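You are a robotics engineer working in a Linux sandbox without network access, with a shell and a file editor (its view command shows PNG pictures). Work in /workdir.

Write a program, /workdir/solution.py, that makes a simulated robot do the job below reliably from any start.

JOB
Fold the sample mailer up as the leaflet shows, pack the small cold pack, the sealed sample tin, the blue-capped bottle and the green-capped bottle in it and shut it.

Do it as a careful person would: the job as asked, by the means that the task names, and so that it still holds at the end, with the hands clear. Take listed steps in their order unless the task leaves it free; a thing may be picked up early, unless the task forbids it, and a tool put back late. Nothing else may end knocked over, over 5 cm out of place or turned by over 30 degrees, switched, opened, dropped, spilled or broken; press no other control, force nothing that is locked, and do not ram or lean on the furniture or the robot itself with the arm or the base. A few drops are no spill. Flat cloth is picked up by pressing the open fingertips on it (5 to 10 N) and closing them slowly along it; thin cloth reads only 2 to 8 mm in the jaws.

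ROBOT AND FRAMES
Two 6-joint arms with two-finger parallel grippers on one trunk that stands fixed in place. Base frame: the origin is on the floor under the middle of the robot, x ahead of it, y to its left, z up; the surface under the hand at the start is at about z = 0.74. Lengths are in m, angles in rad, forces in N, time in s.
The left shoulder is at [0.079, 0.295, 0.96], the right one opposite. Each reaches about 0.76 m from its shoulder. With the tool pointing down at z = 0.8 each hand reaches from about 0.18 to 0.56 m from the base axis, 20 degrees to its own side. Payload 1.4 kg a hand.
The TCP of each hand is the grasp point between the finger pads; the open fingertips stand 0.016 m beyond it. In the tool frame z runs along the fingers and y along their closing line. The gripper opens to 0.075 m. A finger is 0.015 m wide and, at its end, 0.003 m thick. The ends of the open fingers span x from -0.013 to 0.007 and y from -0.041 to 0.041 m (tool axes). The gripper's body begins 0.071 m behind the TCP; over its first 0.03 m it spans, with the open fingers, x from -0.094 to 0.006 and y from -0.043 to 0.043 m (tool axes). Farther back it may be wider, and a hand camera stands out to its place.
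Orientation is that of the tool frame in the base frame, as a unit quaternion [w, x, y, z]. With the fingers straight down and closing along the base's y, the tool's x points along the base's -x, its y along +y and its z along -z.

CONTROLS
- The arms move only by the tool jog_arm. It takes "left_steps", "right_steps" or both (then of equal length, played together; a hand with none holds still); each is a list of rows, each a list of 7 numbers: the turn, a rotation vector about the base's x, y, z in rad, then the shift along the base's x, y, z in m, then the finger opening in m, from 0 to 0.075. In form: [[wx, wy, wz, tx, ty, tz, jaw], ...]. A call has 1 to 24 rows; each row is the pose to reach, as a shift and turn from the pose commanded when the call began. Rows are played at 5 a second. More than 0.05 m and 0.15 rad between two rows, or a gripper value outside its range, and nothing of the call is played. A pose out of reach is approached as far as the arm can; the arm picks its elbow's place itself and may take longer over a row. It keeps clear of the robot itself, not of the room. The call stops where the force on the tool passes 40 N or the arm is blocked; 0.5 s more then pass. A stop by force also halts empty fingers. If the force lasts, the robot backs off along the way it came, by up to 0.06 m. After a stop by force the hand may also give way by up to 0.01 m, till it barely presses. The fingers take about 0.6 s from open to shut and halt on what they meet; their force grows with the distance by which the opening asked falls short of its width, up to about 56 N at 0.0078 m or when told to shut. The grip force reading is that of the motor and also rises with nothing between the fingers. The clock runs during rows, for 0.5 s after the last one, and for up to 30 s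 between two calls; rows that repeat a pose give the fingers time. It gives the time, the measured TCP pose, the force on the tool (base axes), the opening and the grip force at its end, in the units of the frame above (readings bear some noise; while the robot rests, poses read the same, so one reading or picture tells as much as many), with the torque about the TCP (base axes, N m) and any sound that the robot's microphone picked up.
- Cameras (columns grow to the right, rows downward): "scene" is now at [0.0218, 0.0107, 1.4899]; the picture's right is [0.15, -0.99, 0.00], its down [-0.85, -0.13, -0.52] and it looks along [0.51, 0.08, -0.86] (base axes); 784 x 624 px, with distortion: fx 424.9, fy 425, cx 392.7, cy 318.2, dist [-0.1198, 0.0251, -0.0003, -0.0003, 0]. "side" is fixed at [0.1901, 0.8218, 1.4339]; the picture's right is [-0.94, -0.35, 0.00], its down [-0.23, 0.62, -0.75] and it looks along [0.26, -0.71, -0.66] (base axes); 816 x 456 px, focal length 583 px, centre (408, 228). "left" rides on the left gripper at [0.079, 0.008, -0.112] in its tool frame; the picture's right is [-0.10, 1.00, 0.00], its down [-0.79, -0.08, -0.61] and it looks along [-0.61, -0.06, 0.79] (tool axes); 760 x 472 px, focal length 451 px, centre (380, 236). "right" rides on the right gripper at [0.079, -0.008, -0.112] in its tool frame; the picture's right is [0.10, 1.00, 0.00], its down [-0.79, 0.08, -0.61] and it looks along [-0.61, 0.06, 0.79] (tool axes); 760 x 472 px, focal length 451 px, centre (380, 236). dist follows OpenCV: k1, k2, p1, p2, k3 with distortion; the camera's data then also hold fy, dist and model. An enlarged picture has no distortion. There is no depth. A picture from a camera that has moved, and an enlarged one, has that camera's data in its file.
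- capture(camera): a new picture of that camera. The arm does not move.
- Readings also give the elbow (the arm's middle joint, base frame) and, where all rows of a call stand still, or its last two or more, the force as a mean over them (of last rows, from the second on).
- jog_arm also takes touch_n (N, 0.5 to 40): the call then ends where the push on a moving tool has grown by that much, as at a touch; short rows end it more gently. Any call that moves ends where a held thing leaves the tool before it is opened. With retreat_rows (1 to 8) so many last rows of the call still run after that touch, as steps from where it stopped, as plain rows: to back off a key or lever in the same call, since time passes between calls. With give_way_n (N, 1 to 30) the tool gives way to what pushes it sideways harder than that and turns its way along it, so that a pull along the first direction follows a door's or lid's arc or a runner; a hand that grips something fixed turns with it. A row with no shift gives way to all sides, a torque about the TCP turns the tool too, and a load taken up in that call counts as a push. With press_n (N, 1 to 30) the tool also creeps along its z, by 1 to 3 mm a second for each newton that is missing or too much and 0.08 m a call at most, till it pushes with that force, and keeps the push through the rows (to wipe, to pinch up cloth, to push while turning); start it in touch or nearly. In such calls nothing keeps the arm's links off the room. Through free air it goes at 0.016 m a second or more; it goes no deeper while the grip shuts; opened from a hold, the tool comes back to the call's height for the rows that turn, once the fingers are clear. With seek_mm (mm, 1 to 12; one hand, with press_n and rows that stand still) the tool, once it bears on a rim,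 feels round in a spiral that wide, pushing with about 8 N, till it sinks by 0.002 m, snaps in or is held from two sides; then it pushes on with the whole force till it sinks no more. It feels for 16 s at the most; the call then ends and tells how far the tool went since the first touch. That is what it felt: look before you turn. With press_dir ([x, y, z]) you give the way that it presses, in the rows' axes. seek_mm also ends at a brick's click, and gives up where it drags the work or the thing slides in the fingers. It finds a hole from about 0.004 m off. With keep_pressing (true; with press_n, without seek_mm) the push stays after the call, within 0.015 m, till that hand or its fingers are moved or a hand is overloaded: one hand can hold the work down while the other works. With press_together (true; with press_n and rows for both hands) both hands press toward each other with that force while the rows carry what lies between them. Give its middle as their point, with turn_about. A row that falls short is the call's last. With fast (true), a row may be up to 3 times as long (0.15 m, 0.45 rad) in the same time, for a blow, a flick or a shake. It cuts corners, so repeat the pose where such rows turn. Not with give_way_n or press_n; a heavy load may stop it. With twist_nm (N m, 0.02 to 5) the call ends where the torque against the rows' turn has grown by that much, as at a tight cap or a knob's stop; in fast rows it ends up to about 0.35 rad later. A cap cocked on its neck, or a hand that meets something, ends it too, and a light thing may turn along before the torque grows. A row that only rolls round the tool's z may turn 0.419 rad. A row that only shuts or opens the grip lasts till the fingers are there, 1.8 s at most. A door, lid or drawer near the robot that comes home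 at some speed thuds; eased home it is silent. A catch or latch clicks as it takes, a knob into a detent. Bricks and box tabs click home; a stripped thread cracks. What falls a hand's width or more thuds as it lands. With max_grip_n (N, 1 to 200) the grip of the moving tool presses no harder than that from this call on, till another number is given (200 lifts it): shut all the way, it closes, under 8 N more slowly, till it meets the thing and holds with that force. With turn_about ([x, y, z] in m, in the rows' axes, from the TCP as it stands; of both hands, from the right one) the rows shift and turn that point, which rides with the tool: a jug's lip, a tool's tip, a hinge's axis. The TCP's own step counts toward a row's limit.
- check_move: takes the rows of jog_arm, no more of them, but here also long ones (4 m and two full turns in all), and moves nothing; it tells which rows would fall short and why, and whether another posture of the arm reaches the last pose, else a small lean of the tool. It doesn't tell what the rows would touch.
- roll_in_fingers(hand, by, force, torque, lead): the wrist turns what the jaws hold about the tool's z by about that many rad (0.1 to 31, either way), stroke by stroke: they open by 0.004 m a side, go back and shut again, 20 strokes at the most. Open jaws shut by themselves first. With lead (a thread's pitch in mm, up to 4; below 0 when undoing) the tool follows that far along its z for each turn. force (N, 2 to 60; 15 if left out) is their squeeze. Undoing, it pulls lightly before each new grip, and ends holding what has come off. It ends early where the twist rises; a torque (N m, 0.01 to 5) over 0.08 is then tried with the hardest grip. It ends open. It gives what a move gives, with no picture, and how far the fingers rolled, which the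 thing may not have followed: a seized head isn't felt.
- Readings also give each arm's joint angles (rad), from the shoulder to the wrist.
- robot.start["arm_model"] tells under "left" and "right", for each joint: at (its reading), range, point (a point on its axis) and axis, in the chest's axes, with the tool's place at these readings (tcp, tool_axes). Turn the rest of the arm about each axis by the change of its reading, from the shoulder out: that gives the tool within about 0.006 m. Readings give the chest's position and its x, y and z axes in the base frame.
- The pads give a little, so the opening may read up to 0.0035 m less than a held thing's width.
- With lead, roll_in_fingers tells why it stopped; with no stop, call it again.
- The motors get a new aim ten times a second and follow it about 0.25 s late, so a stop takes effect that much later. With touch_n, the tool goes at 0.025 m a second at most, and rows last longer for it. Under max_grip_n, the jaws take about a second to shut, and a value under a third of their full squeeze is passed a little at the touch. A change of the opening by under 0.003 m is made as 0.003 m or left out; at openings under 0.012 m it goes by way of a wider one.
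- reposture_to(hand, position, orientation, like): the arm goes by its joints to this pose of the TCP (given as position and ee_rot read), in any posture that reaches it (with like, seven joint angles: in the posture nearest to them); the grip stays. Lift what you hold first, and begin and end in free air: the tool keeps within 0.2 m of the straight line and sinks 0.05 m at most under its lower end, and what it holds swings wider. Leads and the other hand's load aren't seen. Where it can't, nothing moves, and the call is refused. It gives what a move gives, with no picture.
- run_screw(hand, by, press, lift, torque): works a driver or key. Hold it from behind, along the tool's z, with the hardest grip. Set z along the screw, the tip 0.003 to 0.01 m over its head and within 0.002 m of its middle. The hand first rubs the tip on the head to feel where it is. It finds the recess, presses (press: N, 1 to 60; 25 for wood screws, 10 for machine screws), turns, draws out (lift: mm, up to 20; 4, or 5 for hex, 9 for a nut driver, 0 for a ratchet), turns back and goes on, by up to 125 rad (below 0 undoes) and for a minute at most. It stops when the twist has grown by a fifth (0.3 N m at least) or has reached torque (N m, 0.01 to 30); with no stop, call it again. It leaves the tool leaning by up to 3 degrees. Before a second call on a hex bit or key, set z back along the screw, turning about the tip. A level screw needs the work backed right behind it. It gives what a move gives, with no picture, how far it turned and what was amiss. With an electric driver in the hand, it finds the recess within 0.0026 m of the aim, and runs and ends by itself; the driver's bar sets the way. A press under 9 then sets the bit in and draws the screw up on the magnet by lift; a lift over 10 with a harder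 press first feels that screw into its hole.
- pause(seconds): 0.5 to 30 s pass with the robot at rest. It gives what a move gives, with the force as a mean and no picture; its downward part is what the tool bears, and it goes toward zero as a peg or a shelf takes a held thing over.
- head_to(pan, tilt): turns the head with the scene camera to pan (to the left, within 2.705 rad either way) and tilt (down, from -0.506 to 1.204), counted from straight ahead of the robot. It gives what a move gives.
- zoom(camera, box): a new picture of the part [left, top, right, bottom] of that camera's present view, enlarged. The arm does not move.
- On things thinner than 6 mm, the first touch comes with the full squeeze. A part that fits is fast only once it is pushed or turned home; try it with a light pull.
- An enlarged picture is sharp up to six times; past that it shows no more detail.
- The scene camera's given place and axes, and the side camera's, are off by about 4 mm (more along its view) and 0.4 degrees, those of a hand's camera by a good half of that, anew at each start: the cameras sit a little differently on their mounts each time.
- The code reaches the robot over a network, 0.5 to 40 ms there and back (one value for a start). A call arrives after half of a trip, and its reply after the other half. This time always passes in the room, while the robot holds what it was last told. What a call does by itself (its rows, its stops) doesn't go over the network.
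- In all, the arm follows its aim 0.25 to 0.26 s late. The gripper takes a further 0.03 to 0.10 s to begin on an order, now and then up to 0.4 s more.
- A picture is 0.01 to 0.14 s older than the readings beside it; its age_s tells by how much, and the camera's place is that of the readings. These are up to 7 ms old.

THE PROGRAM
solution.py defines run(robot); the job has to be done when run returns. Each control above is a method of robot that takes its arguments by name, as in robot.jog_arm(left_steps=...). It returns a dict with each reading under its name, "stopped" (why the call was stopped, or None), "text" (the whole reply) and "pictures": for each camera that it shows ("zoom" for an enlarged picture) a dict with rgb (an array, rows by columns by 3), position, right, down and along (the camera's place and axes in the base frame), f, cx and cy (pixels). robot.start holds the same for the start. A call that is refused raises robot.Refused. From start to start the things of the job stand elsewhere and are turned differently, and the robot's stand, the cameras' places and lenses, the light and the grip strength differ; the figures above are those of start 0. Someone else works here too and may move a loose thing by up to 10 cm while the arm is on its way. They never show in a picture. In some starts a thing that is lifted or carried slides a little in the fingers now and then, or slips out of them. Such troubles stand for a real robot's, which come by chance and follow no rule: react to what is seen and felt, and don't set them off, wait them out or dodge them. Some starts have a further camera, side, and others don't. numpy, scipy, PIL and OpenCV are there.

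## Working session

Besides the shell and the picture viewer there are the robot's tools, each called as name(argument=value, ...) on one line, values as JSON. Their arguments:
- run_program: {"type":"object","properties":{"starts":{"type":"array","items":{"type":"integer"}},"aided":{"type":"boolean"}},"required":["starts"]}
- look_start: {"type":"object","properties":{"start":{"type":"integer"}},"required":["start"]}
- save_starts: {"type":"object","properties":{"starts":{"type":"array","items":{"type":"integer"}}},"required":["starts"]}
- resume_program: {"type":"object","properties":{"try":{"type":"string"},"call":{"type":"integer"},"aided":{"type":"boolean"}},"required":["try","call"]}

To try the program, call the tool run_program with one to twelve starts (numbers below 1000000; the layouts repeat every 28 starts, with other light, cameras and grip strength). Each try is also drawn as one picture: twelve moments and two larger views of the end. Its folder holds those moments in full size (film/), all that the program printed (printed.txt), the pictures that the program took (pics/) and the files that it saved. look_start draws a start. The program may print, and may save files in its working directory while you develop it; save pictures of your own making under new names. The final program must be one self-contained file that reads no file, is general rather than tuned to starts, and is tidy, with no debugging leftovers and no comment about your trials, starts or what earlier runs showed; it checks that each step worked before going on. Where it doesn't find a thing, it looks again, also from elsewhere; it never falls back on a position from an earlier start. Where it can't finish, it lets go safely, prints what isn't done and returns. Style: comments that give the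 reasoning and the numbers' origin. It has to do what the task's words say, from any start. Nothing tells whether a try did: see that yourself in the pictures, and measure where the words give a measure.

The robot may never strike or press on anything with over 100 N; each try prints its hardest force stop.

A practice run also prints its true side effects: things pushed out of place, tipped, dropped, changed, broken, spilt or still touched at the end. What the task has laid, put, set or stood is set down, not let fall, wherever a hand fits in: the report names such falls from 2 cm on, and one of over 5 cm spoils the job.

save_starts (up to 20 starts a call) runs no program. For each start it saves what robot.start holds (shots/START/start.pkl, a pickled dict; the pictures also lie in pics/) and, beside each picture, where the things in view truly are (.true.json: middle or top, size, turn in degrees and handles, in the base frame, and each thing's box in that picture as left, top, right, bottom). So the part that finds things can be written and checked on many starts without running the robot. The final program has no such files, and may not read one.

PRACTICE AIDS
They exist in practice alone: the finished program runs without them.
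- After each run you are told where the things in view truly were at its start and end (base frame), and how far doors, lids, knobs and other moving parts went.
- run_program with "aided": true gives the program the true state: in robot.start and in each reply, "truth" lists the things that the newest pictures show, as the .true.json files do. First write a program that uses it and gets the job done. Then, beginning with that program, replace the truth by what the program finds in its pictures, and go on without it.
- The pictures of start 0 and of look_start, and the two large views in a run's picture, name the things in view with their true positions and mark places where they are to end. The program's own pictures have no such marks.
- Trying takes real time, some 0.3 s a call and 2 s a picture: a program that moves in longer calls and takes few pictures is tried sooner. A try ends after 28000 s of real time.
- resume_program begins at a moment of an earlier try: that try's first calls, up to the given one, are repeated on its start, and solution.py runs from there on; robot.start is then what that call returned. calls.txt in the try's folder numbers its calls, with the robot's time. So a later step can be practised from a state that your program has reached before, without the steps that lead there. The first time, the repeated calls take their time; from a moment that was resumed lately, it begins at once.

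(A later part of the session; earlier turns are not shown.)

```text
truly, at the end (base frame, m): sample mailer middle [0.408, -0.004, 0.741], turned -90.0 degrees; small cold pack middle [0.416, -0.034, 0.752], turned 179.0 degrees; sample mailer inside top [0.412, -0.004, 0.743], turned -90.0 degrees; sealed sample tin middle [0.421, 0.017, 0.754], turned 16.0 degrees; blue-capped bottle middle [0.409, -0.073, 0.756], turned 0.0 degrees; green-capped bottle middle [0.421, 0.061, 0.756], turned 180.0 degrees; sample mailer right wall top middle [0.409, -0.105, 0.807], turned to 89.6 degrees (shut 90.0, open 0.0); sample mailer right front ear middle [0.378, -0.105, 0.773], turned to 89.5 degrees (shut 90.0, open 0.0); sample mailer left wall top middle [0.407, 0.096, 0.807], turned to 90.2 degrees (shut 90.0, open 0.0); sample mailer right outer wall middle [0.409, -0.108, 0.774], turned to 89.6 degrees (shut 90.0, open 0.0); sample mailer left front ear middle [0.377, 0.096, 0.773], turned to 89.5 degrees (shut 90.0, open 0.0); sample mailer right inner wall middle [0.409, -0.101, 0.775], turned to 89.8 degrees (shut 90.0, open 0.0); sample mailer left outer wall middle [0.407, 0.099, 0.774], turned to 89.6 degrees (shut 90.0, open 0.0); sample mailer right lid wing middle [0.41, -0.097, 0.78], turned to 89.2 degrees (shut 90.0, open 0.0); sample mailer left inner wall middle [0.407, 0.092, 0.775], turned to 89.2 degrees (shut 90.0, open 0.0)
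truly, parts that move: sample mailer right front ear turns from 90 (shut) to 0 (open) degrees: -0 at the start, -74.8 to 143.8 on the way, 89.5 at the end; sample mailer front wall turns from 90 (shut) to 0 (open) degrees: 0 at the start, 0 to 160 on the way, 89.4 at the end; sample mailer left front ear turns from 90 (shut) to 0 (open) degrees: -0 at the start, -74.8 to 146.9 on the way, 89.5 at the end; sample mailer right outer wall turns from 90 (shut) to 0 (open) degrees: -0 at the start, -0 to 90.4 on the way, 89.6 at the end; sample mailer right wall top turns from 90 (shut) to 0 (open) degrees: 0 at the start, 0 to 99.2 on the way, 89.6 at the end; sample mailer left wall top turns from 90 (shut) to 0 (open) degrees: 0 at the start, 0 to 99.4 on the way, 90.2 at the end; sample mailer left outer wall turns from 90 (shut) to 0 (open) degrees: -0 at the start, -0.5 to 90.4 on the way, 89.6 at the end; sample mailer left inner wall turns from 90 (shut) to 0 (open) degrees: 0 at the start, 0 to 105.7 on the way, 89.2 at the end
DONE

start 62: the program ran to its end; ended at 1284 s after 744 calls; force stops 1, the hardest at 40 N; side effects: none; picture: runs/075_start62/film.png
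truly, at the start (base frame, m): sample mailer middle [0.485, -0.007, 0.741], turned 90.0 degrees; small cold pack middle [0.334, -0.455, 0.749], turned 20.0 degrees; sample mailer inside top [0.481, -0.007, 0.743], turned 90.0 degrees; sealed sample tin middle [0.367, -0.276, 0.751], turned 4.0 degrees; blue-capped bottle middle [0.342, 0.286, 0.753], turned 143.0 degrees; green-capped bottle middle [0.276, 0.156, 0.753], turned -105.0 degrees; sample mailer right lid wing middle [0.313, 0.108, 0.741], turned to 0.0 degrees (shut 90.0, open 0.0); sample mailer right back ear middle [0.399, 0.117, 0.741], turned to 0.0 degrees (shut 90.0, open 0.0); sample mailer lid middle [0.314, -0.008, 0.741], turned to -0.0 degrees (shut 90.0, open 0.0); sample mailer back wall middle [0.399, -0.007, 0.741], turned to -0.0 degrees (shut 90.0, open 0.0); sample mailer tuck flap middle [0.233, -0.009, 0.741], turned to -0.0 degrees (shut 90.0, open 0.0); sample mailer right outer wall middle [0.484, 0.129, 0.741], turned to -0.0 degrees (shut 90.0, open 0.0); sample mailer left lid wing middle [0.315, -0.124, 0.741], turned to 0.0 degrees (shut 90.0, open 0.0); sample mailer right wall top middle [0.484, 0.165, 0.741], turned to 0.0 degrees (shut 90.0, open 0.0); sample mailer left back ear middle [0.401, -0.131, 0.741], turned to 0.0 degrees (shut 90.0, open 0.0); sample mailer right inner wall middle [0.484, 0.201, 0.741], turned to 0.0 degrees (shut 90.0, open 0.0)
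truly, at the end (base frame, m): sample mailer middle [0.428, -0.006, 0.741], turned -90.0 degrees; small cold pack middle [0.426, -0.036, 0.752], turned 0.0 degrees; sample mailer inside top [0.432, -0.006, 0.743], turned -90.0 degrees; sealed sample tin middle [0.432, 0.019, 0.754], turned -6.0 degrees; blue-capped bottle middle [0.438, -0.087, 0.756], turned -179.0 degrees; green-capped bottle middle [0.429, 0.06, 0.756], turned 0.0 degrees; sample mailer left wall top middle [0.428, 0.094, 0.806], turned to 90.7 degrees (shut 90.0, open 0.0); sample mailer right wall top middle [0.427, -0.106, 0.807], turned to 89.6 degrees (shut 90.0, open 0.0); sample mailer left front ear middle [0.398, 0.094, 0.773], turned to 89.5 degrees (shut 90.0, open 0.0); sample mailer right front ear middle [0.397, -0.106, 0.773], turned to 89.5 degrees (shut 90.0, open 0.0); sample mailer left outer wall middle [0.428, 0.098, 0.774], turned to 89.6 degrees (shut 90.0, open 0.0); sample mailer right outer wall middle [0.427, -0.109, 0.774], turned to 89.6 degrees (shut 90.0, open 0.0)
truly, parts that move: sample mailer right lid wing turns from 90 (shut) to 0 (open) degrees: 0 at the start, -6.3 to 166.5 on the way, 126.2 at the end; sample mailer right back ear turns from 90 (shut) to 0 (open) degrees: 0 at the start, -75.1 to 150.4 on the way, 89.5 at the end; sample mailer lid turns from 90 (shut) to 0 (open) degrees: -0 at the start, -44.9 to 91.4 on the way, 91.4 at the end; sample mailer back wall turns from 90 (shut) to 0 (open) degrees: -0 at the start, -0 to 160.2 on the way, 91.1 at the end; sample mailer tuck flap turns from 90 (shut) to 0 (open) degrees: -0 at the start, -0 to 115.9 on the way, 88.2 at the end; sample mailer right outer wall turns from 90 (shut) to 0 (open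) degrees: -0 at the start, -0 to 90.4 on the way, 89.6 at the end; sample mailer left lid wing turns from 90 (shut) to 0 (open) degrees: 0 at the start, 0 to 163.9 on the way, 94.2 at the end; sample mailer right wall top turns from 90 (shut) to 0 (open) degrees: 0 at the start, 0 to 99.2 on the way, 89.6 at the end
DONE

start 63: the program ran to its end; ended at 1327 s after 764 calls; force stops 1, the hardest at 40 N; side effects: none; picture: runs/075_start63/film.png
truly, at the start (base frame, m): sample mailer middle [0.428, -0.019, 0.741], turned -92.0 degrees; small cold pack middle [0.541, -0.385, 0.749], turned -165.0 degrees; sample mailer inside top [0.432, -0.019, 0.743], turned -92.0 degrees; sealed sample tin middle [0.587, -0.238, 0.751], turned 45.0 degrees; blue-capped bottle middle [0.308, 0.208, 0.753], turned -66.0 degrees; green-capped bottle middle [0.409, 0.379, 0.753], turned -124.0 degrees; sample mailer left front ear middle [0.348, 0.108, 0.741], turned to -0.0 degrees (shut 90.0, open 0.0); sample mailer left wall top middle [0.435, 0.153, 0.741], turned to 0.0 degrees (shut 90.0, open 0.0); sample mailer left inner wall middle [0.436, 0.188, 0.741], turned to 0.0 degrees (shut 90.0, open 0.0); sample mailer left outer wall middle [0.433, 0.117, 0.741], turned to -0.0 degrees (shut 90.0, open 0.0); sample mailer left back ear middle [0.518, 0.101, 0.741], turned to 0.0 degrees (shut 90.0, open 0.0); sample mailer front wall middle [0.342, -0.016, 0.741], turned to 0.0 degrees (shut 90.0, open 0.0); sample mailer back wall middle [0.515, -0.022, 0.741], turned to -0.0 degrees (shut 90.0, open 0.0); sample mailer left lid wing middle [0.604, 0.09, 0.741], turned to 0.0 degrees (shut 90.0, open 0.0); sample mailer lid middle [0.599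, -0.026, 0.741], turned to -0.0 degrees (shut 90.0, open 0.0); sample mailer right front ear middle [0.338, -0.139, 0.741], turned to -0.0 degrees (shut 90.0, open 0.0)
truly, at the end (base frame, m): sample mailer middle [0.409, -0.002, 0.741], turned -88.0 degrees; small cold pack middle [0.418, -0.03, 0.752], turned -178.0 degrees; sample mailer inside top [0.413, -0.001, 0.743], turned -88.0 degrees; sealed sample tin middle [0.421, 0.021, 0.754], turned 40.0 degrees; blue-capped bottle middle [0.423, -0.069, 0.756], turned 2.0 degrees; green-capped bottle middle [0.412, 0.065, 0.756], turned -178.0 degrees; sample mailer left wall top middle [0.405, 0.099, 0.806], turned to 90.8 degrees (shut 90.0, open 0.0); sample mailer right wall top middle [0.413, -0.102, 0.807], turned to 90.3 degrees (shut 90.0, open 0.0); sample mailer left front ear middle [0.375, 0.097, 0.773], turned to 89.5 degrees (shut 90.0, open 0.0); sample mailer left outer wall middle [0.405, 0.102, 0.774], turned to 89.6 degrees (shut 90.0, open 0.0); sample mailer right front ear middle [0.382, -0.103, 0.773], turned to 89.5 degrees (shut 90.0, open 0.0); sample mailer left inner wall middle [0.405, 0.095, 0.774], turned to 88.6 degrees (shut 90.0, open 0.0); sample mailer right outer wall middle [0.413, -0.105, 0.774], turned to 89.6 degrees (shut 90.0, open 0.0); sample mailer left lid wing middle [0.407, 0.088, 0.78], turned to 95.4 degrees (shut 90.0, open 0.0); sample mailer left back ear middle [0.435, 0.1, 0.772], turned to 89.5 degrees (shut 90.0, open 0.0); sample mailer right inner wall middle [0.413, -0.098, 0.775], turned to 89.1 degrees (shut 90.0, open 0.0)
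truly, parts that move: sample mailer left front ear turns from 90 (shut) to 0 (open) degrees: -0 at the start, -71.8 to 145.2 on the way, 89.5 at the end; sample mailer left wall top turns from 90 (shut) to 0 (open) degrees: 0 at the start, 0 to 98.9 on the way, 90.8 at the end; sample mailer left inner wall turns from 90 (shut) to 0 (open) degrees: 0 at the start, -0.1 to 99 on the way, 88.6 at the end; sample mailer left outer wall turns from 90 (shut) to 0 (open) degrees: -0 at the start, -0.6 to 90.4 on the way, 89.6 at the end; sample mailer left back ear turns from 90 (shut) to 0 (open) degrees: 0 at the start, -70.5 to 147.2 on the way, 89.5 at the end; sample mailer front wall turns from 90 (shut) to 0 (open) degrees: 0 at the start, 0 to 159.1 on the way, 89.4 at the end; sample mailer back wall turns from 90 (shut) to 0 (open) degrees: -0 at the start, -0.1 to 158.7 on the way, 91 at the end; sample mailer left lid wing turns from 90 (shut) to 0 (open) degrees: 0 at the start, 0 to 166 on the way, 95.4 at the end
DONE

start 64: the program ran to its end; ended at 1242 s after 724 calls; force stops 0; side effects: none; picture: runs/075_start64/film.png
truly, at the start (base frame, m): sample mailer middle [0.461, 0.104, 0.741], turned -92.0 degrees; small cold pack middle [0.652, -0.218, 0.749], turned 175.0 degrees; sample mailer inside top [0.465, 0.103, 0.743], turned -92.0 degrees; sealed sample tin middle [0.456, -0.261, 0.751], turned 123.0 degrees; blue-capped bottle middle [0.618, 0.433, 0.753], turned 19.0 degrees; green-capped bottle middle [0.472, 0.456, 0.753], turned -164.0 degrees; sample mailer right front ear middle [0.372, -0.018, 0.741], turned to -0.0 degrees (shut 90.0, open 0.0); sample mailer right wall top middle [0.456, -0.068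, 0.741], turned to 0.0 degrees (shut 90.0, open 0.0); sample mailer right inner wall middle [0.455, -0.104, 0.741], turned to 0.0 degrees (shut 90.0, open 0.0); sample mailer right outer wall middle [0.457, -0.032, 0.741], turned to -0.0 degrees (shut 90.0, open 0.0); sample mailer front wall middle [0.375, 0.106, 0.741], turned to -0.0 degrees (shut 90.0, open 0.0); sample mailer right back ear middle [0.542, -0.023, 0.741], turned to 0.0 degrees (shut 90.0, open 0.0); sample mailer back wall middle [0.547, 0.101, 0.741], turned to -0.0 degrees (shut 90.0, open 0.0); sample mailer right lid wing middle [0.629, -0.017, 0.741], turned to 0.0 degrees (shut 90.0, open 0.0); sample mailer left front ear middle [0.379, 0.23, 0.741], turned to -0.0 degrees (shut 90.0, open 0.0); sample mailer left inner wall middle [0.467, 0.311, 0.741], turned to 0.0 degrees (shut 90.0, open 0.0)
truly, at the end (base frame, m): sample mailer middle [0.428, 0.003, 0.741], turned -89.0 degrees; small cold pack middle [0.437, -0.021, 0.752], turned 177.0 degrees; sample mailer inside top [0.432, 0.003, 0.743], turned -89.0 degrees; sealed sample tin middle [0.447, 0.029, 0.754], turned 112.0 degrees; blue-capped bottle middle [0.425, -0.06, 0.756], turned -1.0 degrees; green-capped bottle middle [0.435, 0.07, 0.756], turned -180.0 degrees; sample mailer left wall top middle [0.427, 0.103, 0.807], turned to 89.9 degrees (shut 90.0, open 0.0); sample mailer left front ear middle [0.396, 0.103, 0.773], turned to 89.5 degrees (shut 90.0, open 0.0); sample mailer right wall top middle [0.43, -0.097, 0.807], turned to 89.7 degrees (shut 90.0, open 0.0); sample mailer left outer wall middle [0.427, 0.107, 0.774], turned to 89.6 degrees (shut 90.0, open 0.0); sample mailer right front ear middle [0.399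, -0.097, 0.773], turned to 89.5 degrees (shut 90.0, open 0.0); sample mailer left inner wall middle [0.427, 0.1, 0.775], turned to 89.4 degrees (shut 90.0, open 0.0); sample mailer left lid wing middle [0.428, 0.094, 0.78], turned to 93.0 degrees (shut 90.0, open 0.0); sample mailer right outer wall middle [0.43, -0.1, 0.774], turned to 89.6 degrees (shut 90.0, open 0.0)
truly, parts that move: sample mailer right front ear turns from 90 (shut) to 0 (open) degrees: -0 at the start, -75.7 to 147.3 on the way, 89.5 at the end; sample mailer right wall top turns from 90 (shut) to 0 (open) degrees: 0 at the start, 0 to 99.5 on the way, 89.7 at the end; sample mailer right inner wall turns from 90 (shut) to 0 (open) degrees: 0 at the start, -0.1 to 108.7 on the way, 89.7 at the end; sample mailer right outer wall turns from 90 (shut) to 0 (open) degrees: -0 at the start, -0.1 to 90.4 on the way, 89.6 at the end; sample mailer front wall turns from 90 (shut) to 0 (open) degrees: -0 at the start, -0 to 160.3 on the way, 89.4 at the end; sample mailer right back ear turns from 90 (shut) to 0 (open) degrees: 0 at the start, -73.1 to 146.7 on the way, 89.5 at the end; sample mailer back wall turns from 90 (shut) to 0 (open) degrees: -0 at the start, -0.1 to 159.5 on the way, 91 at the end; sample mailer right lid wing turns from 90 (shut) to 0 (open) degrees: 0 at the start, -6.7 to 162.6 on the way, 93.6 at the end
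DONE

start 66: the program ran to its end; ended at 1248 s after 703 calls; force stops 0; side effects: none; picture: runs/075_start66/film.png
truly, at the start (base frame, m): sample mailer middle [0.429, 0.033, 0.741], turned -83.0 degrees; small cold pack middle [0.628, -0.208, 0.749], turned -179.0 degrees; sample mailer inside top [0.433, 0.034, 0.743], turned -83.0 degrees; sealed sample tin middle [0.464, -0.255, 0.751], turned -92.0 degrees; blue-capped bottle middle [0.585, 0.413, 0.753], turned 64.0 degrees; green-capped bottle middle [0.483, 0.338, 0.753], turned 110.0 degrees; sample mailer right front ear middle [0.359, -0.099, 0.741], turned to -0.0 degrees (shut 90.0, open 0.0); sample mailer left front ear middle [0.33, 0.147, 0.741], turned to -0.0 degrees (shut 90.0, open 0.0); sample mailer left outer wall middle [0.413, 0.168, 0.741], turned to -0.0 degrees (shut 90.0, open 0.0); sample mailer left wall top middle [0.409, 0.204, 0.741], turned to 0.0 degrees (shut 90.0, open 0.0); sample mailer left inner wall middle [0.405, 0.239, 0.741], turned to 0.0 degrees (shut 90.0, open 0.0); sample mailer right outer wall middle [0.445, -0.102, 0.741], turned to -0.0 degrees (shut 90.0, open 0.0); sample mailer front wall middle [0.343, 0.023, 0.741], turned to 0.0 degrees (shut 90.0, open 0.0); sample mailer right wall top middle [0.449, -0.137, 0.741], turned to 0.0 degrees (shut 90.0, open 0.0); sample mailer left back ear middle [0.499, 0.166, 0.741], turned to 0.0 degrees (shut 90.0, open 0.0); sample mailer right inner wall middle [0.453, -0.172, 0.741], turned to 0.0 degrees (shut 90.0, open 0.0)
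truly, at the end (base frame, m): sample mailer middle [0.426, -0.001, 0.741], turned -87.0 degrees; small cold pack middle [0.435, -0.026, 0.752], turned -177.0 degrees; sample mailer inside top [0.43, -0.001, 0.743], turned -87.0 degrees; sealed sample tin middle [0.439, 0.025, 0.754], turned -95.0 degrees; blue-capped bottle middle [0.434, -0.064, 0.756], turned 3.0 degrees; green-capped bottle middle [0.432, 0.067, 0.756], turned -176.0 degrees; sample mailer right wall top middle [0.431, -0.101, 0.807], turned to 89.8 degrees (shut 90.0, open 0.0); sample mailer left wall top middle [0.421, 0.099, 0.807], turned to 89.8 degrees (shut 90.0, open 0.0); sample mailer right front ear middle [0.401, -0.103, 0.773], turned to 89.5 degrees (shut 90.0, open 0.0); sample mailer right outer wall middle [0.431, -0.104, 0.774], turned to 89.6 degrees (shut 90.0, open 0.0); sample mailer left front ear middle [0.39, 0.097, 0.773], turned to 89.5 degrees (shut 90.0, open 0.0); sample mailer left outer wall middle [0.42, 0.102, 0.774], turned to 89.6 degrees (shut 90.0, open 0.0); sample mailer right inner wall middle [0.431, -0.097, 0.775], turned to 89.5 degrees (shut 90.0, open 0.0); sample mailer right lid wing middle [0.432, -0.093, 0.78], turned to 90.0 degrees (shut 90.0, open 0.0); sample mailer left inner wall middle [0.421, 0.095, 0.775], turned to 89.5 degrees (shut 90.0, open 0.0)
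truly, parts that move: sample mailer right front ear turns from 90 (shut) to 0 (open) degrees: -0 at the start, -74.2 to 144.1 on the way, 89.5 at the end; sample mailer left front ear turns from 90 (shut) to 0 (open) degrees: -0 at the start, -74.2 to 144.5 on the way, 89.5 at the end; sample mailer left outer wall turns from 90 (shut) to 0 (open) degrees: -0 at the start, -0.7 to 90.4 on the way, 89.6 at the end; sample mailer left wall top turns from 90 (shut) to 0 (open) degrees: 0 at the start, -0.1 to 99.4 on the way, 89.8 at the end; sample mailer left inner wall turns from 90 (shut) to 0 (open) degrees: 0 at the start, 0 to 108.2 on the way, 89.5 at the end; sample mailer right outer wall turns from 90 (shut) to 0 (open) degrees: -0 at the start, -0 to 90.4 on the way, 89.6 at the end; sample mailer front wall turns from 90 (shut) to 0 (open) degrees: 0 at the start, 0 to 159.9 on the way, 89.4 at the end; sample mailer right wall top turns from 90 (shut) to 0 (open) degrees: 0 at the start, 0 to 99.5 on the way, 89.8 at the end
DONE

start 67: the program ran to its end; ended at 1222 s after 719 calls; force stops 0; side effects: none; picture: runs/075_start67/film.png
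truly, at the start (base frame, m): sample mailer middle [0.413, 0.02, 0.741], turned -86.0 degrees; small cold pack middle [0.508, -0.324, 0.749], turned -169.0 degrees; sample mailer inside top [0.417, 0.02, 0.743], turned -86.0 degrees; sealed sample tin middle [0.644, -0.199, 0.751], turned -126.0 degrees; blue-capped bottle middle [0.457, 0.387, 0.753], turned 2.0 degrees; green-capped bottle middle [0.583, 0.276, 0.753], turned 90.0 degrees; sample mailer right front ear middle [0.336, -0.109, 0.741], turned to -0.0 degrees (shut 90.0, open 0.0); sample mailer right outer wall middle [0.421, -0.116, 0.741], turned to -0.0 degrees (shut 90.0, open 0.0); sample mailer right wall top middle [0.424, -0.152, 0.741], turned to 0.0 degrees (shut 90.0, open 0.0); sample mailer left front ear middle [0.32, 0.138, 0.741], turned to -0.0 degrees (shut 90.0, open 0.0); sample mailer front wall middle [0.327, 0.014, 0.741], turned to 0.0 degrees (shut 90.0, open 0.0); sample mailer right inner wall middle [0.426, -0.187, 0.741], turned to 0.0 degrees (shut 90.0, open 0.0); sample mailer left outer wall middle [0.405, 0.155, 0.741], turned to -0.0 degrees (shut 90.0, open 0.0); sample mailer left wall top middle [0.402, 0.191, 0.741], turned to 0.0 degrees (shut 90.0, open 0.0); sample mailer left inner wall middle [0.4, 0.226, 0.741], turned to 0.0 degrees (shut 90.0, open 0.0); sample mailer right back ear middle [0.506, -0.098, 0.741], turned to 0.0 degrees (shut 90.0, open 0.0)
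truly, at the end (base frame, m): sample mailer middle [0.414, 0.003, 0.741], turned -88.0 degrees; small cold pack middle [0.425, -0.024, 0.752], turned -178.0 degrees; sample mailer inside top [0.418, 0.003, 0.743], turned -88.0 degrees; sealed sample tin middle [0.422, 0.026, 0.754], turned -136.0 degrees; blue-capped bottle middle [0.422, -0.064, 0.756], turned 2.0 degrees; green-capped bottle middle [0.426, 0.069, 0.756], turned -178.0 degrees; sample mailer right wall top middle [0.418, -0.097, 0.807], turned to 89.8 degrees (shut 90.0, open 0.0); sample mailer left wall top middle [0.41, 0.103, 0.807], turned to 89.5 degrees (shut 90.0, open 0.0); sample mailer right front ear middle [0.388, -0.098, 0.773], turned to 89.5 degrees (shut 90.0, open 0.0); sample mailer left front ear middle [0.38, 0.102, 0.773], turned to 89.5 degrees (shut 90.0, open 0.0); sample mailer right outer wall middle [0.418, -0.101, 0.774], turned to 89.6 degrees (shut 90.0, open 0.0); sample mailer left outer wall middle [0.41, 0.106, 0.774], turned to 89.6 degrees (shut 90.0, open 0.0); sample mailer right inner wall middle [0.418, -0.093, 0.775], turned to 89.5 degrees (shut 90.0, open 0.0); sample mailer left inner wall middle [0.41, 0.099, 0.775], turned to 89.9 degrees (shut 90.0, open 0.0); sample mailer left lid wing middle [0.412, 0.094, 0.78], turned to 91.2 degrees (shut 90.0, open 0.0); sample mailer right lid wing middle [0.419, -0.087, 0.78], turned to 95.3 degrees (shut 90.0, open 0.0)
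truly, parts that move: sample mailer right front ear turns from 90 (shut) to 0 (open) degrees: -0 at the start, -75 to 147.7 on the way, 89.5 at the end; sample mailer right outer wall turns from 90 (shut) to 0 (open) degrees: -0 at the start, -0 to 90.4 on the way, 89.6 at the end; sample mailer right wall top turns from 90 (shut) to 0 (open) degrees: 0 at the start, 0 to 99.5 on the way, 89.8 at the end; sample mailer left front ear turns from 90 (shut) to 0 (open) degrees: -0 at the start, -75 to 145.4 on the way, 89.5 at the end; sample mailer front wall turns from 90 (shut) to 0 (open) degrees: 0 at the start, 0 to 160.1 on the way, 89.3 at the end; sample mailer right inner wall turns from 90 (shut) to 0 (open) degrees: 0 at the start, -0.1 to 111.3 on the way, 89.5 at the end; sample mailer left outer wall turns from 90 (shut) to 0 (open) degrees: -0 at the start, -0.6 to 90.4 on the way, 89.6 at the end; sample mailer left wall top turns from 90 (shut) to 0 (open) degrees: 0 at the start, 0 to 99.5 on the way, 89.5 at the end
DONE

start 69: the program ran to its end; ended at 338 s after 214 calls; force stops 0; side effects: none; picture: runs/075_start69/film.png
truly, at the start (base frame, m): sample mailer middle [0.316, -0.072, 0.741], turned -43.0 degrees; small cold pack middle [0.347, -0.351, 0.749], turned 126.0 degrees; sample mailer inside top [0.319, -0.069, 0.743], turned -43.0 degrees; sealed sample tin middle [0.453, -0.367, 0.751], turned 7.0 degrees; blue-capped bottle middle [0.252, 0.169, 0.753], turned -158.0 degrees; green-capped bottle middle [0.285, 0.329, 0.753], turned -34.0 degrees; sample mailer right front ear middle [0.348, -0.219, 0.741], turned to -0.0 degrees (shut 90.0, open 0.0); sample mailer left back ear middle [0.284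, 0.075, 0.741], turned to 0.0 degrees (shut 90.0, open 0.0); sample mailer left lid wing middle [0.349, 0.132, 0.741], turned to 0.0 degrees (shut 90.0, open 0.0); sample mailer back wall middle [0.376, -0.009, 0.741], turned to -0.0 degrees (shut 90.0, open 0.0); sample mailer right outer wall middle [0.416, -0.165, 0.741], turned to -0.0 degrees (shut 90.0, open 0.0); sample mailer lid middle [0.434, 0.053, 0.741], turned to -0.0 degrees (shut 90.0, open 0.0); sample mailer front wall middle [0.257, -0.135, 0.741], turned to 0.0 degrees (shut 90.0, open 0.0); sample mailer right wall top middle [0.442, -0.189, 0.741], turned to 0.0 degrees (shut 90.0, open 0.0); sample mailer left outer wall middle [0.217, 0.021, 0.741], turned to -0.0 degrees (shut 90.0, open 0.0); sample mailer left wall top middle [0.191, 0.046, 0.741], turned to -0.0 degrees (shut 90.0, open 0.0)
truly, at the end (base frame, m): sample mailer middle [0.316, -0.072, 0.741], turned -43.0 degrees; small cold pack middle [0.347, -0.351, 0.749], turned 126.0 degrees; sample mailer inside top [0.319, -0.069, 0.743], turned -43.0 degrees; sealed sample tin middle [0.45, -0.419, 0.751], turned 0.0 degrees; blue-capped bottle middle [0.252, 0.169, 0.753], turned -158.0 degrees; green-capped bottle middle [0.285, 0.329, 0.753], turned -34.0 degrees; sample mailer right front ear middle [0.348, -0.219, 0.741], turned to -0.0 degrees (shut 90.0, open 0.0); sample mailer right inner wall middle [0.467, -0.214, 0.741], turned to 0.0 degrees (shut 90.0, open 0.0); sample mailer right wall top middle [0.442, -0.189, 0.741], turned to 0.0 degrees (shut 90.0, open 0.0); sample mailer right outer wall middle [0.416, -0.165, 0.741], turned to -0.0 degrees (shut 90.0, open 0.0); sample mailer front wall middle [0.257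, -0.135, 0.741], turned to 0.0 degrees (shut 90.0, open 0.0); sample mailer left lid wing middle [0.349, 0.132, 0.741], turned to 0.0 degrees (shut 90.0, open 0.0)
truly, parts that move: sample mailer right front ear turns from 90 (shut) to 0 (open) degrees: -0 at the start, -0 to -0 on the way, -0 at the end; sample mailer left back ear turns from 90 (shut) to 0 (open) degrees: 0 at the start, 0 to 0 on the way, 0 at the end; sample mailer left lid wing turns from 90 (shut) to 0 (open) degrees: 0 at the start, 0 to 0 on the way, 0 at the end; sample mailer back wall turns from 90 (shut) to 0 (open) degrees: -0 at the start, -0 to -0 on the way, -0 at the end; sample mailer right outer wall turns from 90 (shut) to 0 (open) degrees: -0 at the start, -0 to -0 on the way, -0 at the end; sample mailer lid turns from 90 (shut) to 0 (open) degrees: -0 at the start, -0 to -0 on the way, -0 at the end; sample mailer front wall turns from 90 (shut) to 0 (open) degrees: 0 at the start, 0 to 0 on the way, 0 at the end; sample mailer right wall top turns from 90 (shut) to 0 (open) degrees: 0 at the start, 0 to 0 on the way, 0 at the end
FAILED there is no room to fold the mailer
```

```bash
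cd /workdir; python3 dev/sumlog.py 075; grep -c SPOILT runs/075_start*/log.txt; cat runs/075_start69/log.txt | cut -c1-200 | tail -80
```

```text
start56 DONE | rb_ear 4; pack3 2; left_wing 2
start57 DONE | make_room 4 RETREAT; rb_ear 4; right_side 2 slip; left_wing 2; right_wing 3
start58 DONE | left_side 2 slip; pack0 2; left_wing 2; right_wing 3; shut 4
start59 DONE | left_wing 2; shut 2 slip
start60 DONE | make_room 4; left_side 2 slip; right_side 2 slip; pack3 2 RETREAT; left_wing 2; right_wing 4 miss
start61 DONE | survey 1 q0.78; left_wing 2; shut 2 slip
start62 DONE | turn_blank 6; left_side 2 slip slip; right_side 2 slip; left_wing 2; right_wing 3; shut 2 slip 40N
start63 DONE | left_side 2 slip slip; right_side 4 40N RETREAT; left_wing 2; right_wing 3; shut 2 slip
start64 DONE | left_wing 2; right_wing 3; shut 2 slip
start66 DONE | make_room 4 slip RETREAT; left_wing 2; shut 2 slip
start67 DONE | left_wing 2; right_wing 3
start69 FAILED there is no room to fold the mailer | make_room 10 reach reach reach reach reach RETREAT reach reach reach reach RETREAT reach reach reach reach RETREAT reach reach RETREAT reach reach reach reach RETREAT reach reach reach reach reach reach reach RETREAT reach reach reach reach reach RETREAT reach reach reach reach RETREAT reach reach reach reach RETREAT reach
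runs/075_start56/log.txt:0
runs/075_start57/log.txt:1
runs/075_start58/log.txt:1
runs/075_start59/log.txt:0
runs/075_start60/log.txt:0
runs/075_start61/log.txt:1
runs/075_start62/log.txt:0
runs/075_start63/log.txt:0
runs/075_start64/log.txt:0
runs/075_start66/log.txt:0
runs/075_start67/log.txt:0
runs/075_start69/log.txt:0
LOOK t200 [ 0.315 -0.074] 46.5 q0.99 err [-1 -2] -0.5  | 
  items [(0.9, np.float64(0.89)), (0.9, np.float64(0.9)), (0.69, np.float64(0.8)), (0.68, np.float64(0.46))]
  grasp tin -17 0 22 0
  grasp cold pack -54 126 22 0
  grasp green-capped bottle -56 324 22 0
  grasp blue-capped bottle -138 202 14 0
  found blue-capped bottle [-0.75 -3.    0.  ] 202.5 0.6829437184122205
  grasp blue-capped bottle -138 202 14 0
  reply: left hand out of reach, approached as far as the arm can: row 3 (row 3: the arm would meet the robot's body; short by 0.004 m and 0.0 rad)
  reply: left hand out of reach, approached as far as the arm can: row 1 (row 1: the arm would meet the robot's body; short by 0.005 m and 0.0 rad)
  reply: left hand out of reach, approached as far as the arm can: row 1 (row 1: the arm would meet the robot's body; short by 0.022 m and 0.052 rad)
  stopped: [(array([ 0.61,  0.14,  2.46,  0.6 ,  1.32, -1.78]), array([ 0. , -0.5,  1.2]))]
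RETREAT
  reply: left hand out of reach, approached as far as the arm can: row 1 (row 1: the arm would meet the robot's body; short by 0.007 m and 0.017 rad)
LOOK t225 [ 0.314 -0.073] 46.4 q1.00 err [-2 -1] -0.6  | 
  items [(0.9, np.float64(0.89)), (0.9, np.float64(0.91)), (0.69, np.float64(0.81)), (0.68, np.float64(0.45))]
  grasp tin -17 0 22 0
  grasp cold pack -54 126 22 0
  grasp green-capped bottle -56 324 22 0
  grasp blue-capped bottle 22 202 -10 0
  found blue-capped bottle [-2.25 -2.25  0.  ] 202.5 0.9052268139000089
  grasp blue-capped bottle -137 202 14 0
  reply: left hand out of reach, approached as far as the arm can: row 3 (row 3: the arm would meet the robot's body; short by 0.006 m and 0.0 rad)
  reply: left hand out of reach, approached as far as the arm can: row 1 (row 1: the arm would meet the robot's body; short by 0.004 m and 0.0 rad)
  reply: left hand out of reach, approached as far as the arm can: row 1 (row 1: the arm would meet the robot's body; short by 0.003 m and 0.0 rad)
  reply: left hand out of reach, approached as far as the arm can: row 1 (row 1: the arm would meet the robot's body; short by 0.003 m and 0.0 rad)
  reply: left hand out of reach, approached as far as the arm can: row 1 (row 1: the arm would meet the robot's body; short by 0.006 m and 0.0 rad)
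  reply: left hand out of reach, approached as far as the arm can: row 1 (row 1: the arm would meet the robot's body; short by 0.018 m and 0.035 rad)
  stopped: [(array([ 0.61,  0.12,  2.47,  0.6 ,  1.32, -1.78]), array([-0.7, -0.2,  0. ]))]
RETREAT
  reply: left hand out of reach, approached as far as the arm can: row 1 (row 1: the arm would meet the robot's body; short by 0.008 m and 0.017 rad)
LOOK t254 [ 0.315 -0.074] 46.5 q1.00 err [-1 -2] -0.5  | 
  items [(0.9, np.float64(0.89)), (0.9, np.float64(0.9)), (0.69, np.float64(0.8)), (0.68, np.float64(0.45))]
  grasp tin -17 0 22 0
  grasp cold pack -54 126 22 0
  grasp green-capped bottle -56 324 22 0
  grasp blue-capped bottle -138 202 14 0
  found blue-capped bottle [-1.5 -1.5  0. ] 201.75 0.6844693683367935
  grasp blue-capped bottle -138 202 14 0
  reply: left hand out of reach, approached as far as the arm can: row 3 (row 3: the arm would meet the robot's body; short by 0.006 m and 0.0 rad)
  reply: left hand out of reach, approached as far as the arm can: row 2 (row 2: the arm would meet the robot's body; short by 0.003 m and 0.0 rad)
  reply: left hand out of reach, approached as far as the arm can: row 1 (row 1: the arm would meet the robot's body; short by 0.005 m and 0.0 rad)
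  reply: left hand out of reach, approached as far as the arm can: row 1 (row 1: the arm would meet the robot's body; short by 0.03 m and 0.087 rad)
  stopped: [(array([ 0.61,  0.14,  2.46,  0.6 ,  1.32, -1.8 ]), array([ 0.7,  0.3, -0.1]))]
RETREAT
  reply: left hand out of reach, approached as far as the arm can: row 1 (row 1: the arm would meet the robot's body; short by 0.007 m and 0.017 rad)
LOOK t281 [ 0.315 -0.074] 46.5 q1.00 err [-1 -2] -0.5  | 
  items [(0.9, np.float64(0.89)), (0.9, np.float64(0.9)), (0.69, np.float64(0.81)), (0.68, np.float64(0.45))]
  grasp tin -17 0 22 0
  grasp cold pack -54 126 22 0
  grasp green-capped bottle -56 324 22 0
  grasp blue-capped bottle 22 202 -10 0
  found blue-capped bottle [-2.25  -1.875  0.   ] 201.75 0.908045893879788
  grasp blue-capped bottle -138 202 14 0
  reply: left hand out of reach, approached as far as the arm can: row 3 (row 3: the arm would meet the robot's body; short by 0.006 m and 0.0 rad)
  reply: left hand out of reach, approached as far as the arm can: row 1 (row 1: the arm would meet the robot's body; short by 0.008 m and 0.017 rad)
  reply: left hand out of reach, approached as far as the arm can: row 1 (row 1: the arm would meet the robot's body; short by 0.019 m and 0.035 rad)
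  stopped: [(array([ 0.6 ,  0.15,  2.46,  0.57,  1.32, -1.81]), array([-0.5,  0.1,  0.2]))]
RETREAT
  reply: left hand out of reach, approached as far as the arm can: row 1 (row 1: the arm would meet the robot's body; short by 0.007 m and 0.017 rad)
LOOK t310 [ 0.315 -0.074] 46.5 q0.99 err [-1 -2] -0.5  | 
  items [(0.9, np.float64(0.89)), (0.9, np.float64(0.9)), (0.69, np.float64(0.81)), (0.68, np.float64(0.45))]
  grasp tin -17 0 22 0
  grasp cold pack -54 126 22 0
  grasp green-capped bottle -56 324 22 0
  grasp blue-capped bottle 22 202 -10 0
  found blue-capped bottle [-1.875 -2.25   0.   ] 201.75 0.9109838388699409
  grasp blue-capped bottle -138 202 14 0
  reply: left hand out of reach, approached as far as the arm can: row 3 (row 3: the arm would meet the robot's body; short by 0.004 m and 0.0 rad)
  reply: left hand out of reach, approached as far as the arm can: row 1 (row 1: the arm would meet the robot's body; short by 0.006 m and 0.0 rad)
  reply: left hand out of reach, approached as far as the arm can: row 1 (row 1: the arm would meet the robot's body; short by 0.02 m and 0.035 rad)
  stopped: [(array([ 0.6 ,  0.14,  2.46,  0.59,  1.32, -1.8 ]), array([-0.5,  0.2,  1.1]))]
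RETREAT
  reply: left hand out of reach, approached as far as the arm can: row 1 (row 1: the arm would meet the robot's body; short by 0.008 m and 0.017 rad)
LOOK t337 [ 0.315 -0.074] 46.5 q1.00 err [-1 -2] -0.5  | 
  items [(0.9, np.float64(0.89)), (0.9, np.float64(0.9)), (0.69, np.float64(0.81)), (0.68, np.float64(0.45))]
  grasp tin -17 0 22 0
  grasp cold pack -54 126 22 0
  grasp green-capped bottle -56 324 22 0
FAILED there is no room to fold the mailer
```

```bash
cd /workdir; grep -l check_move runs/*/calls.txt | head
```

```text
runs/003_start0/calls.txt
```

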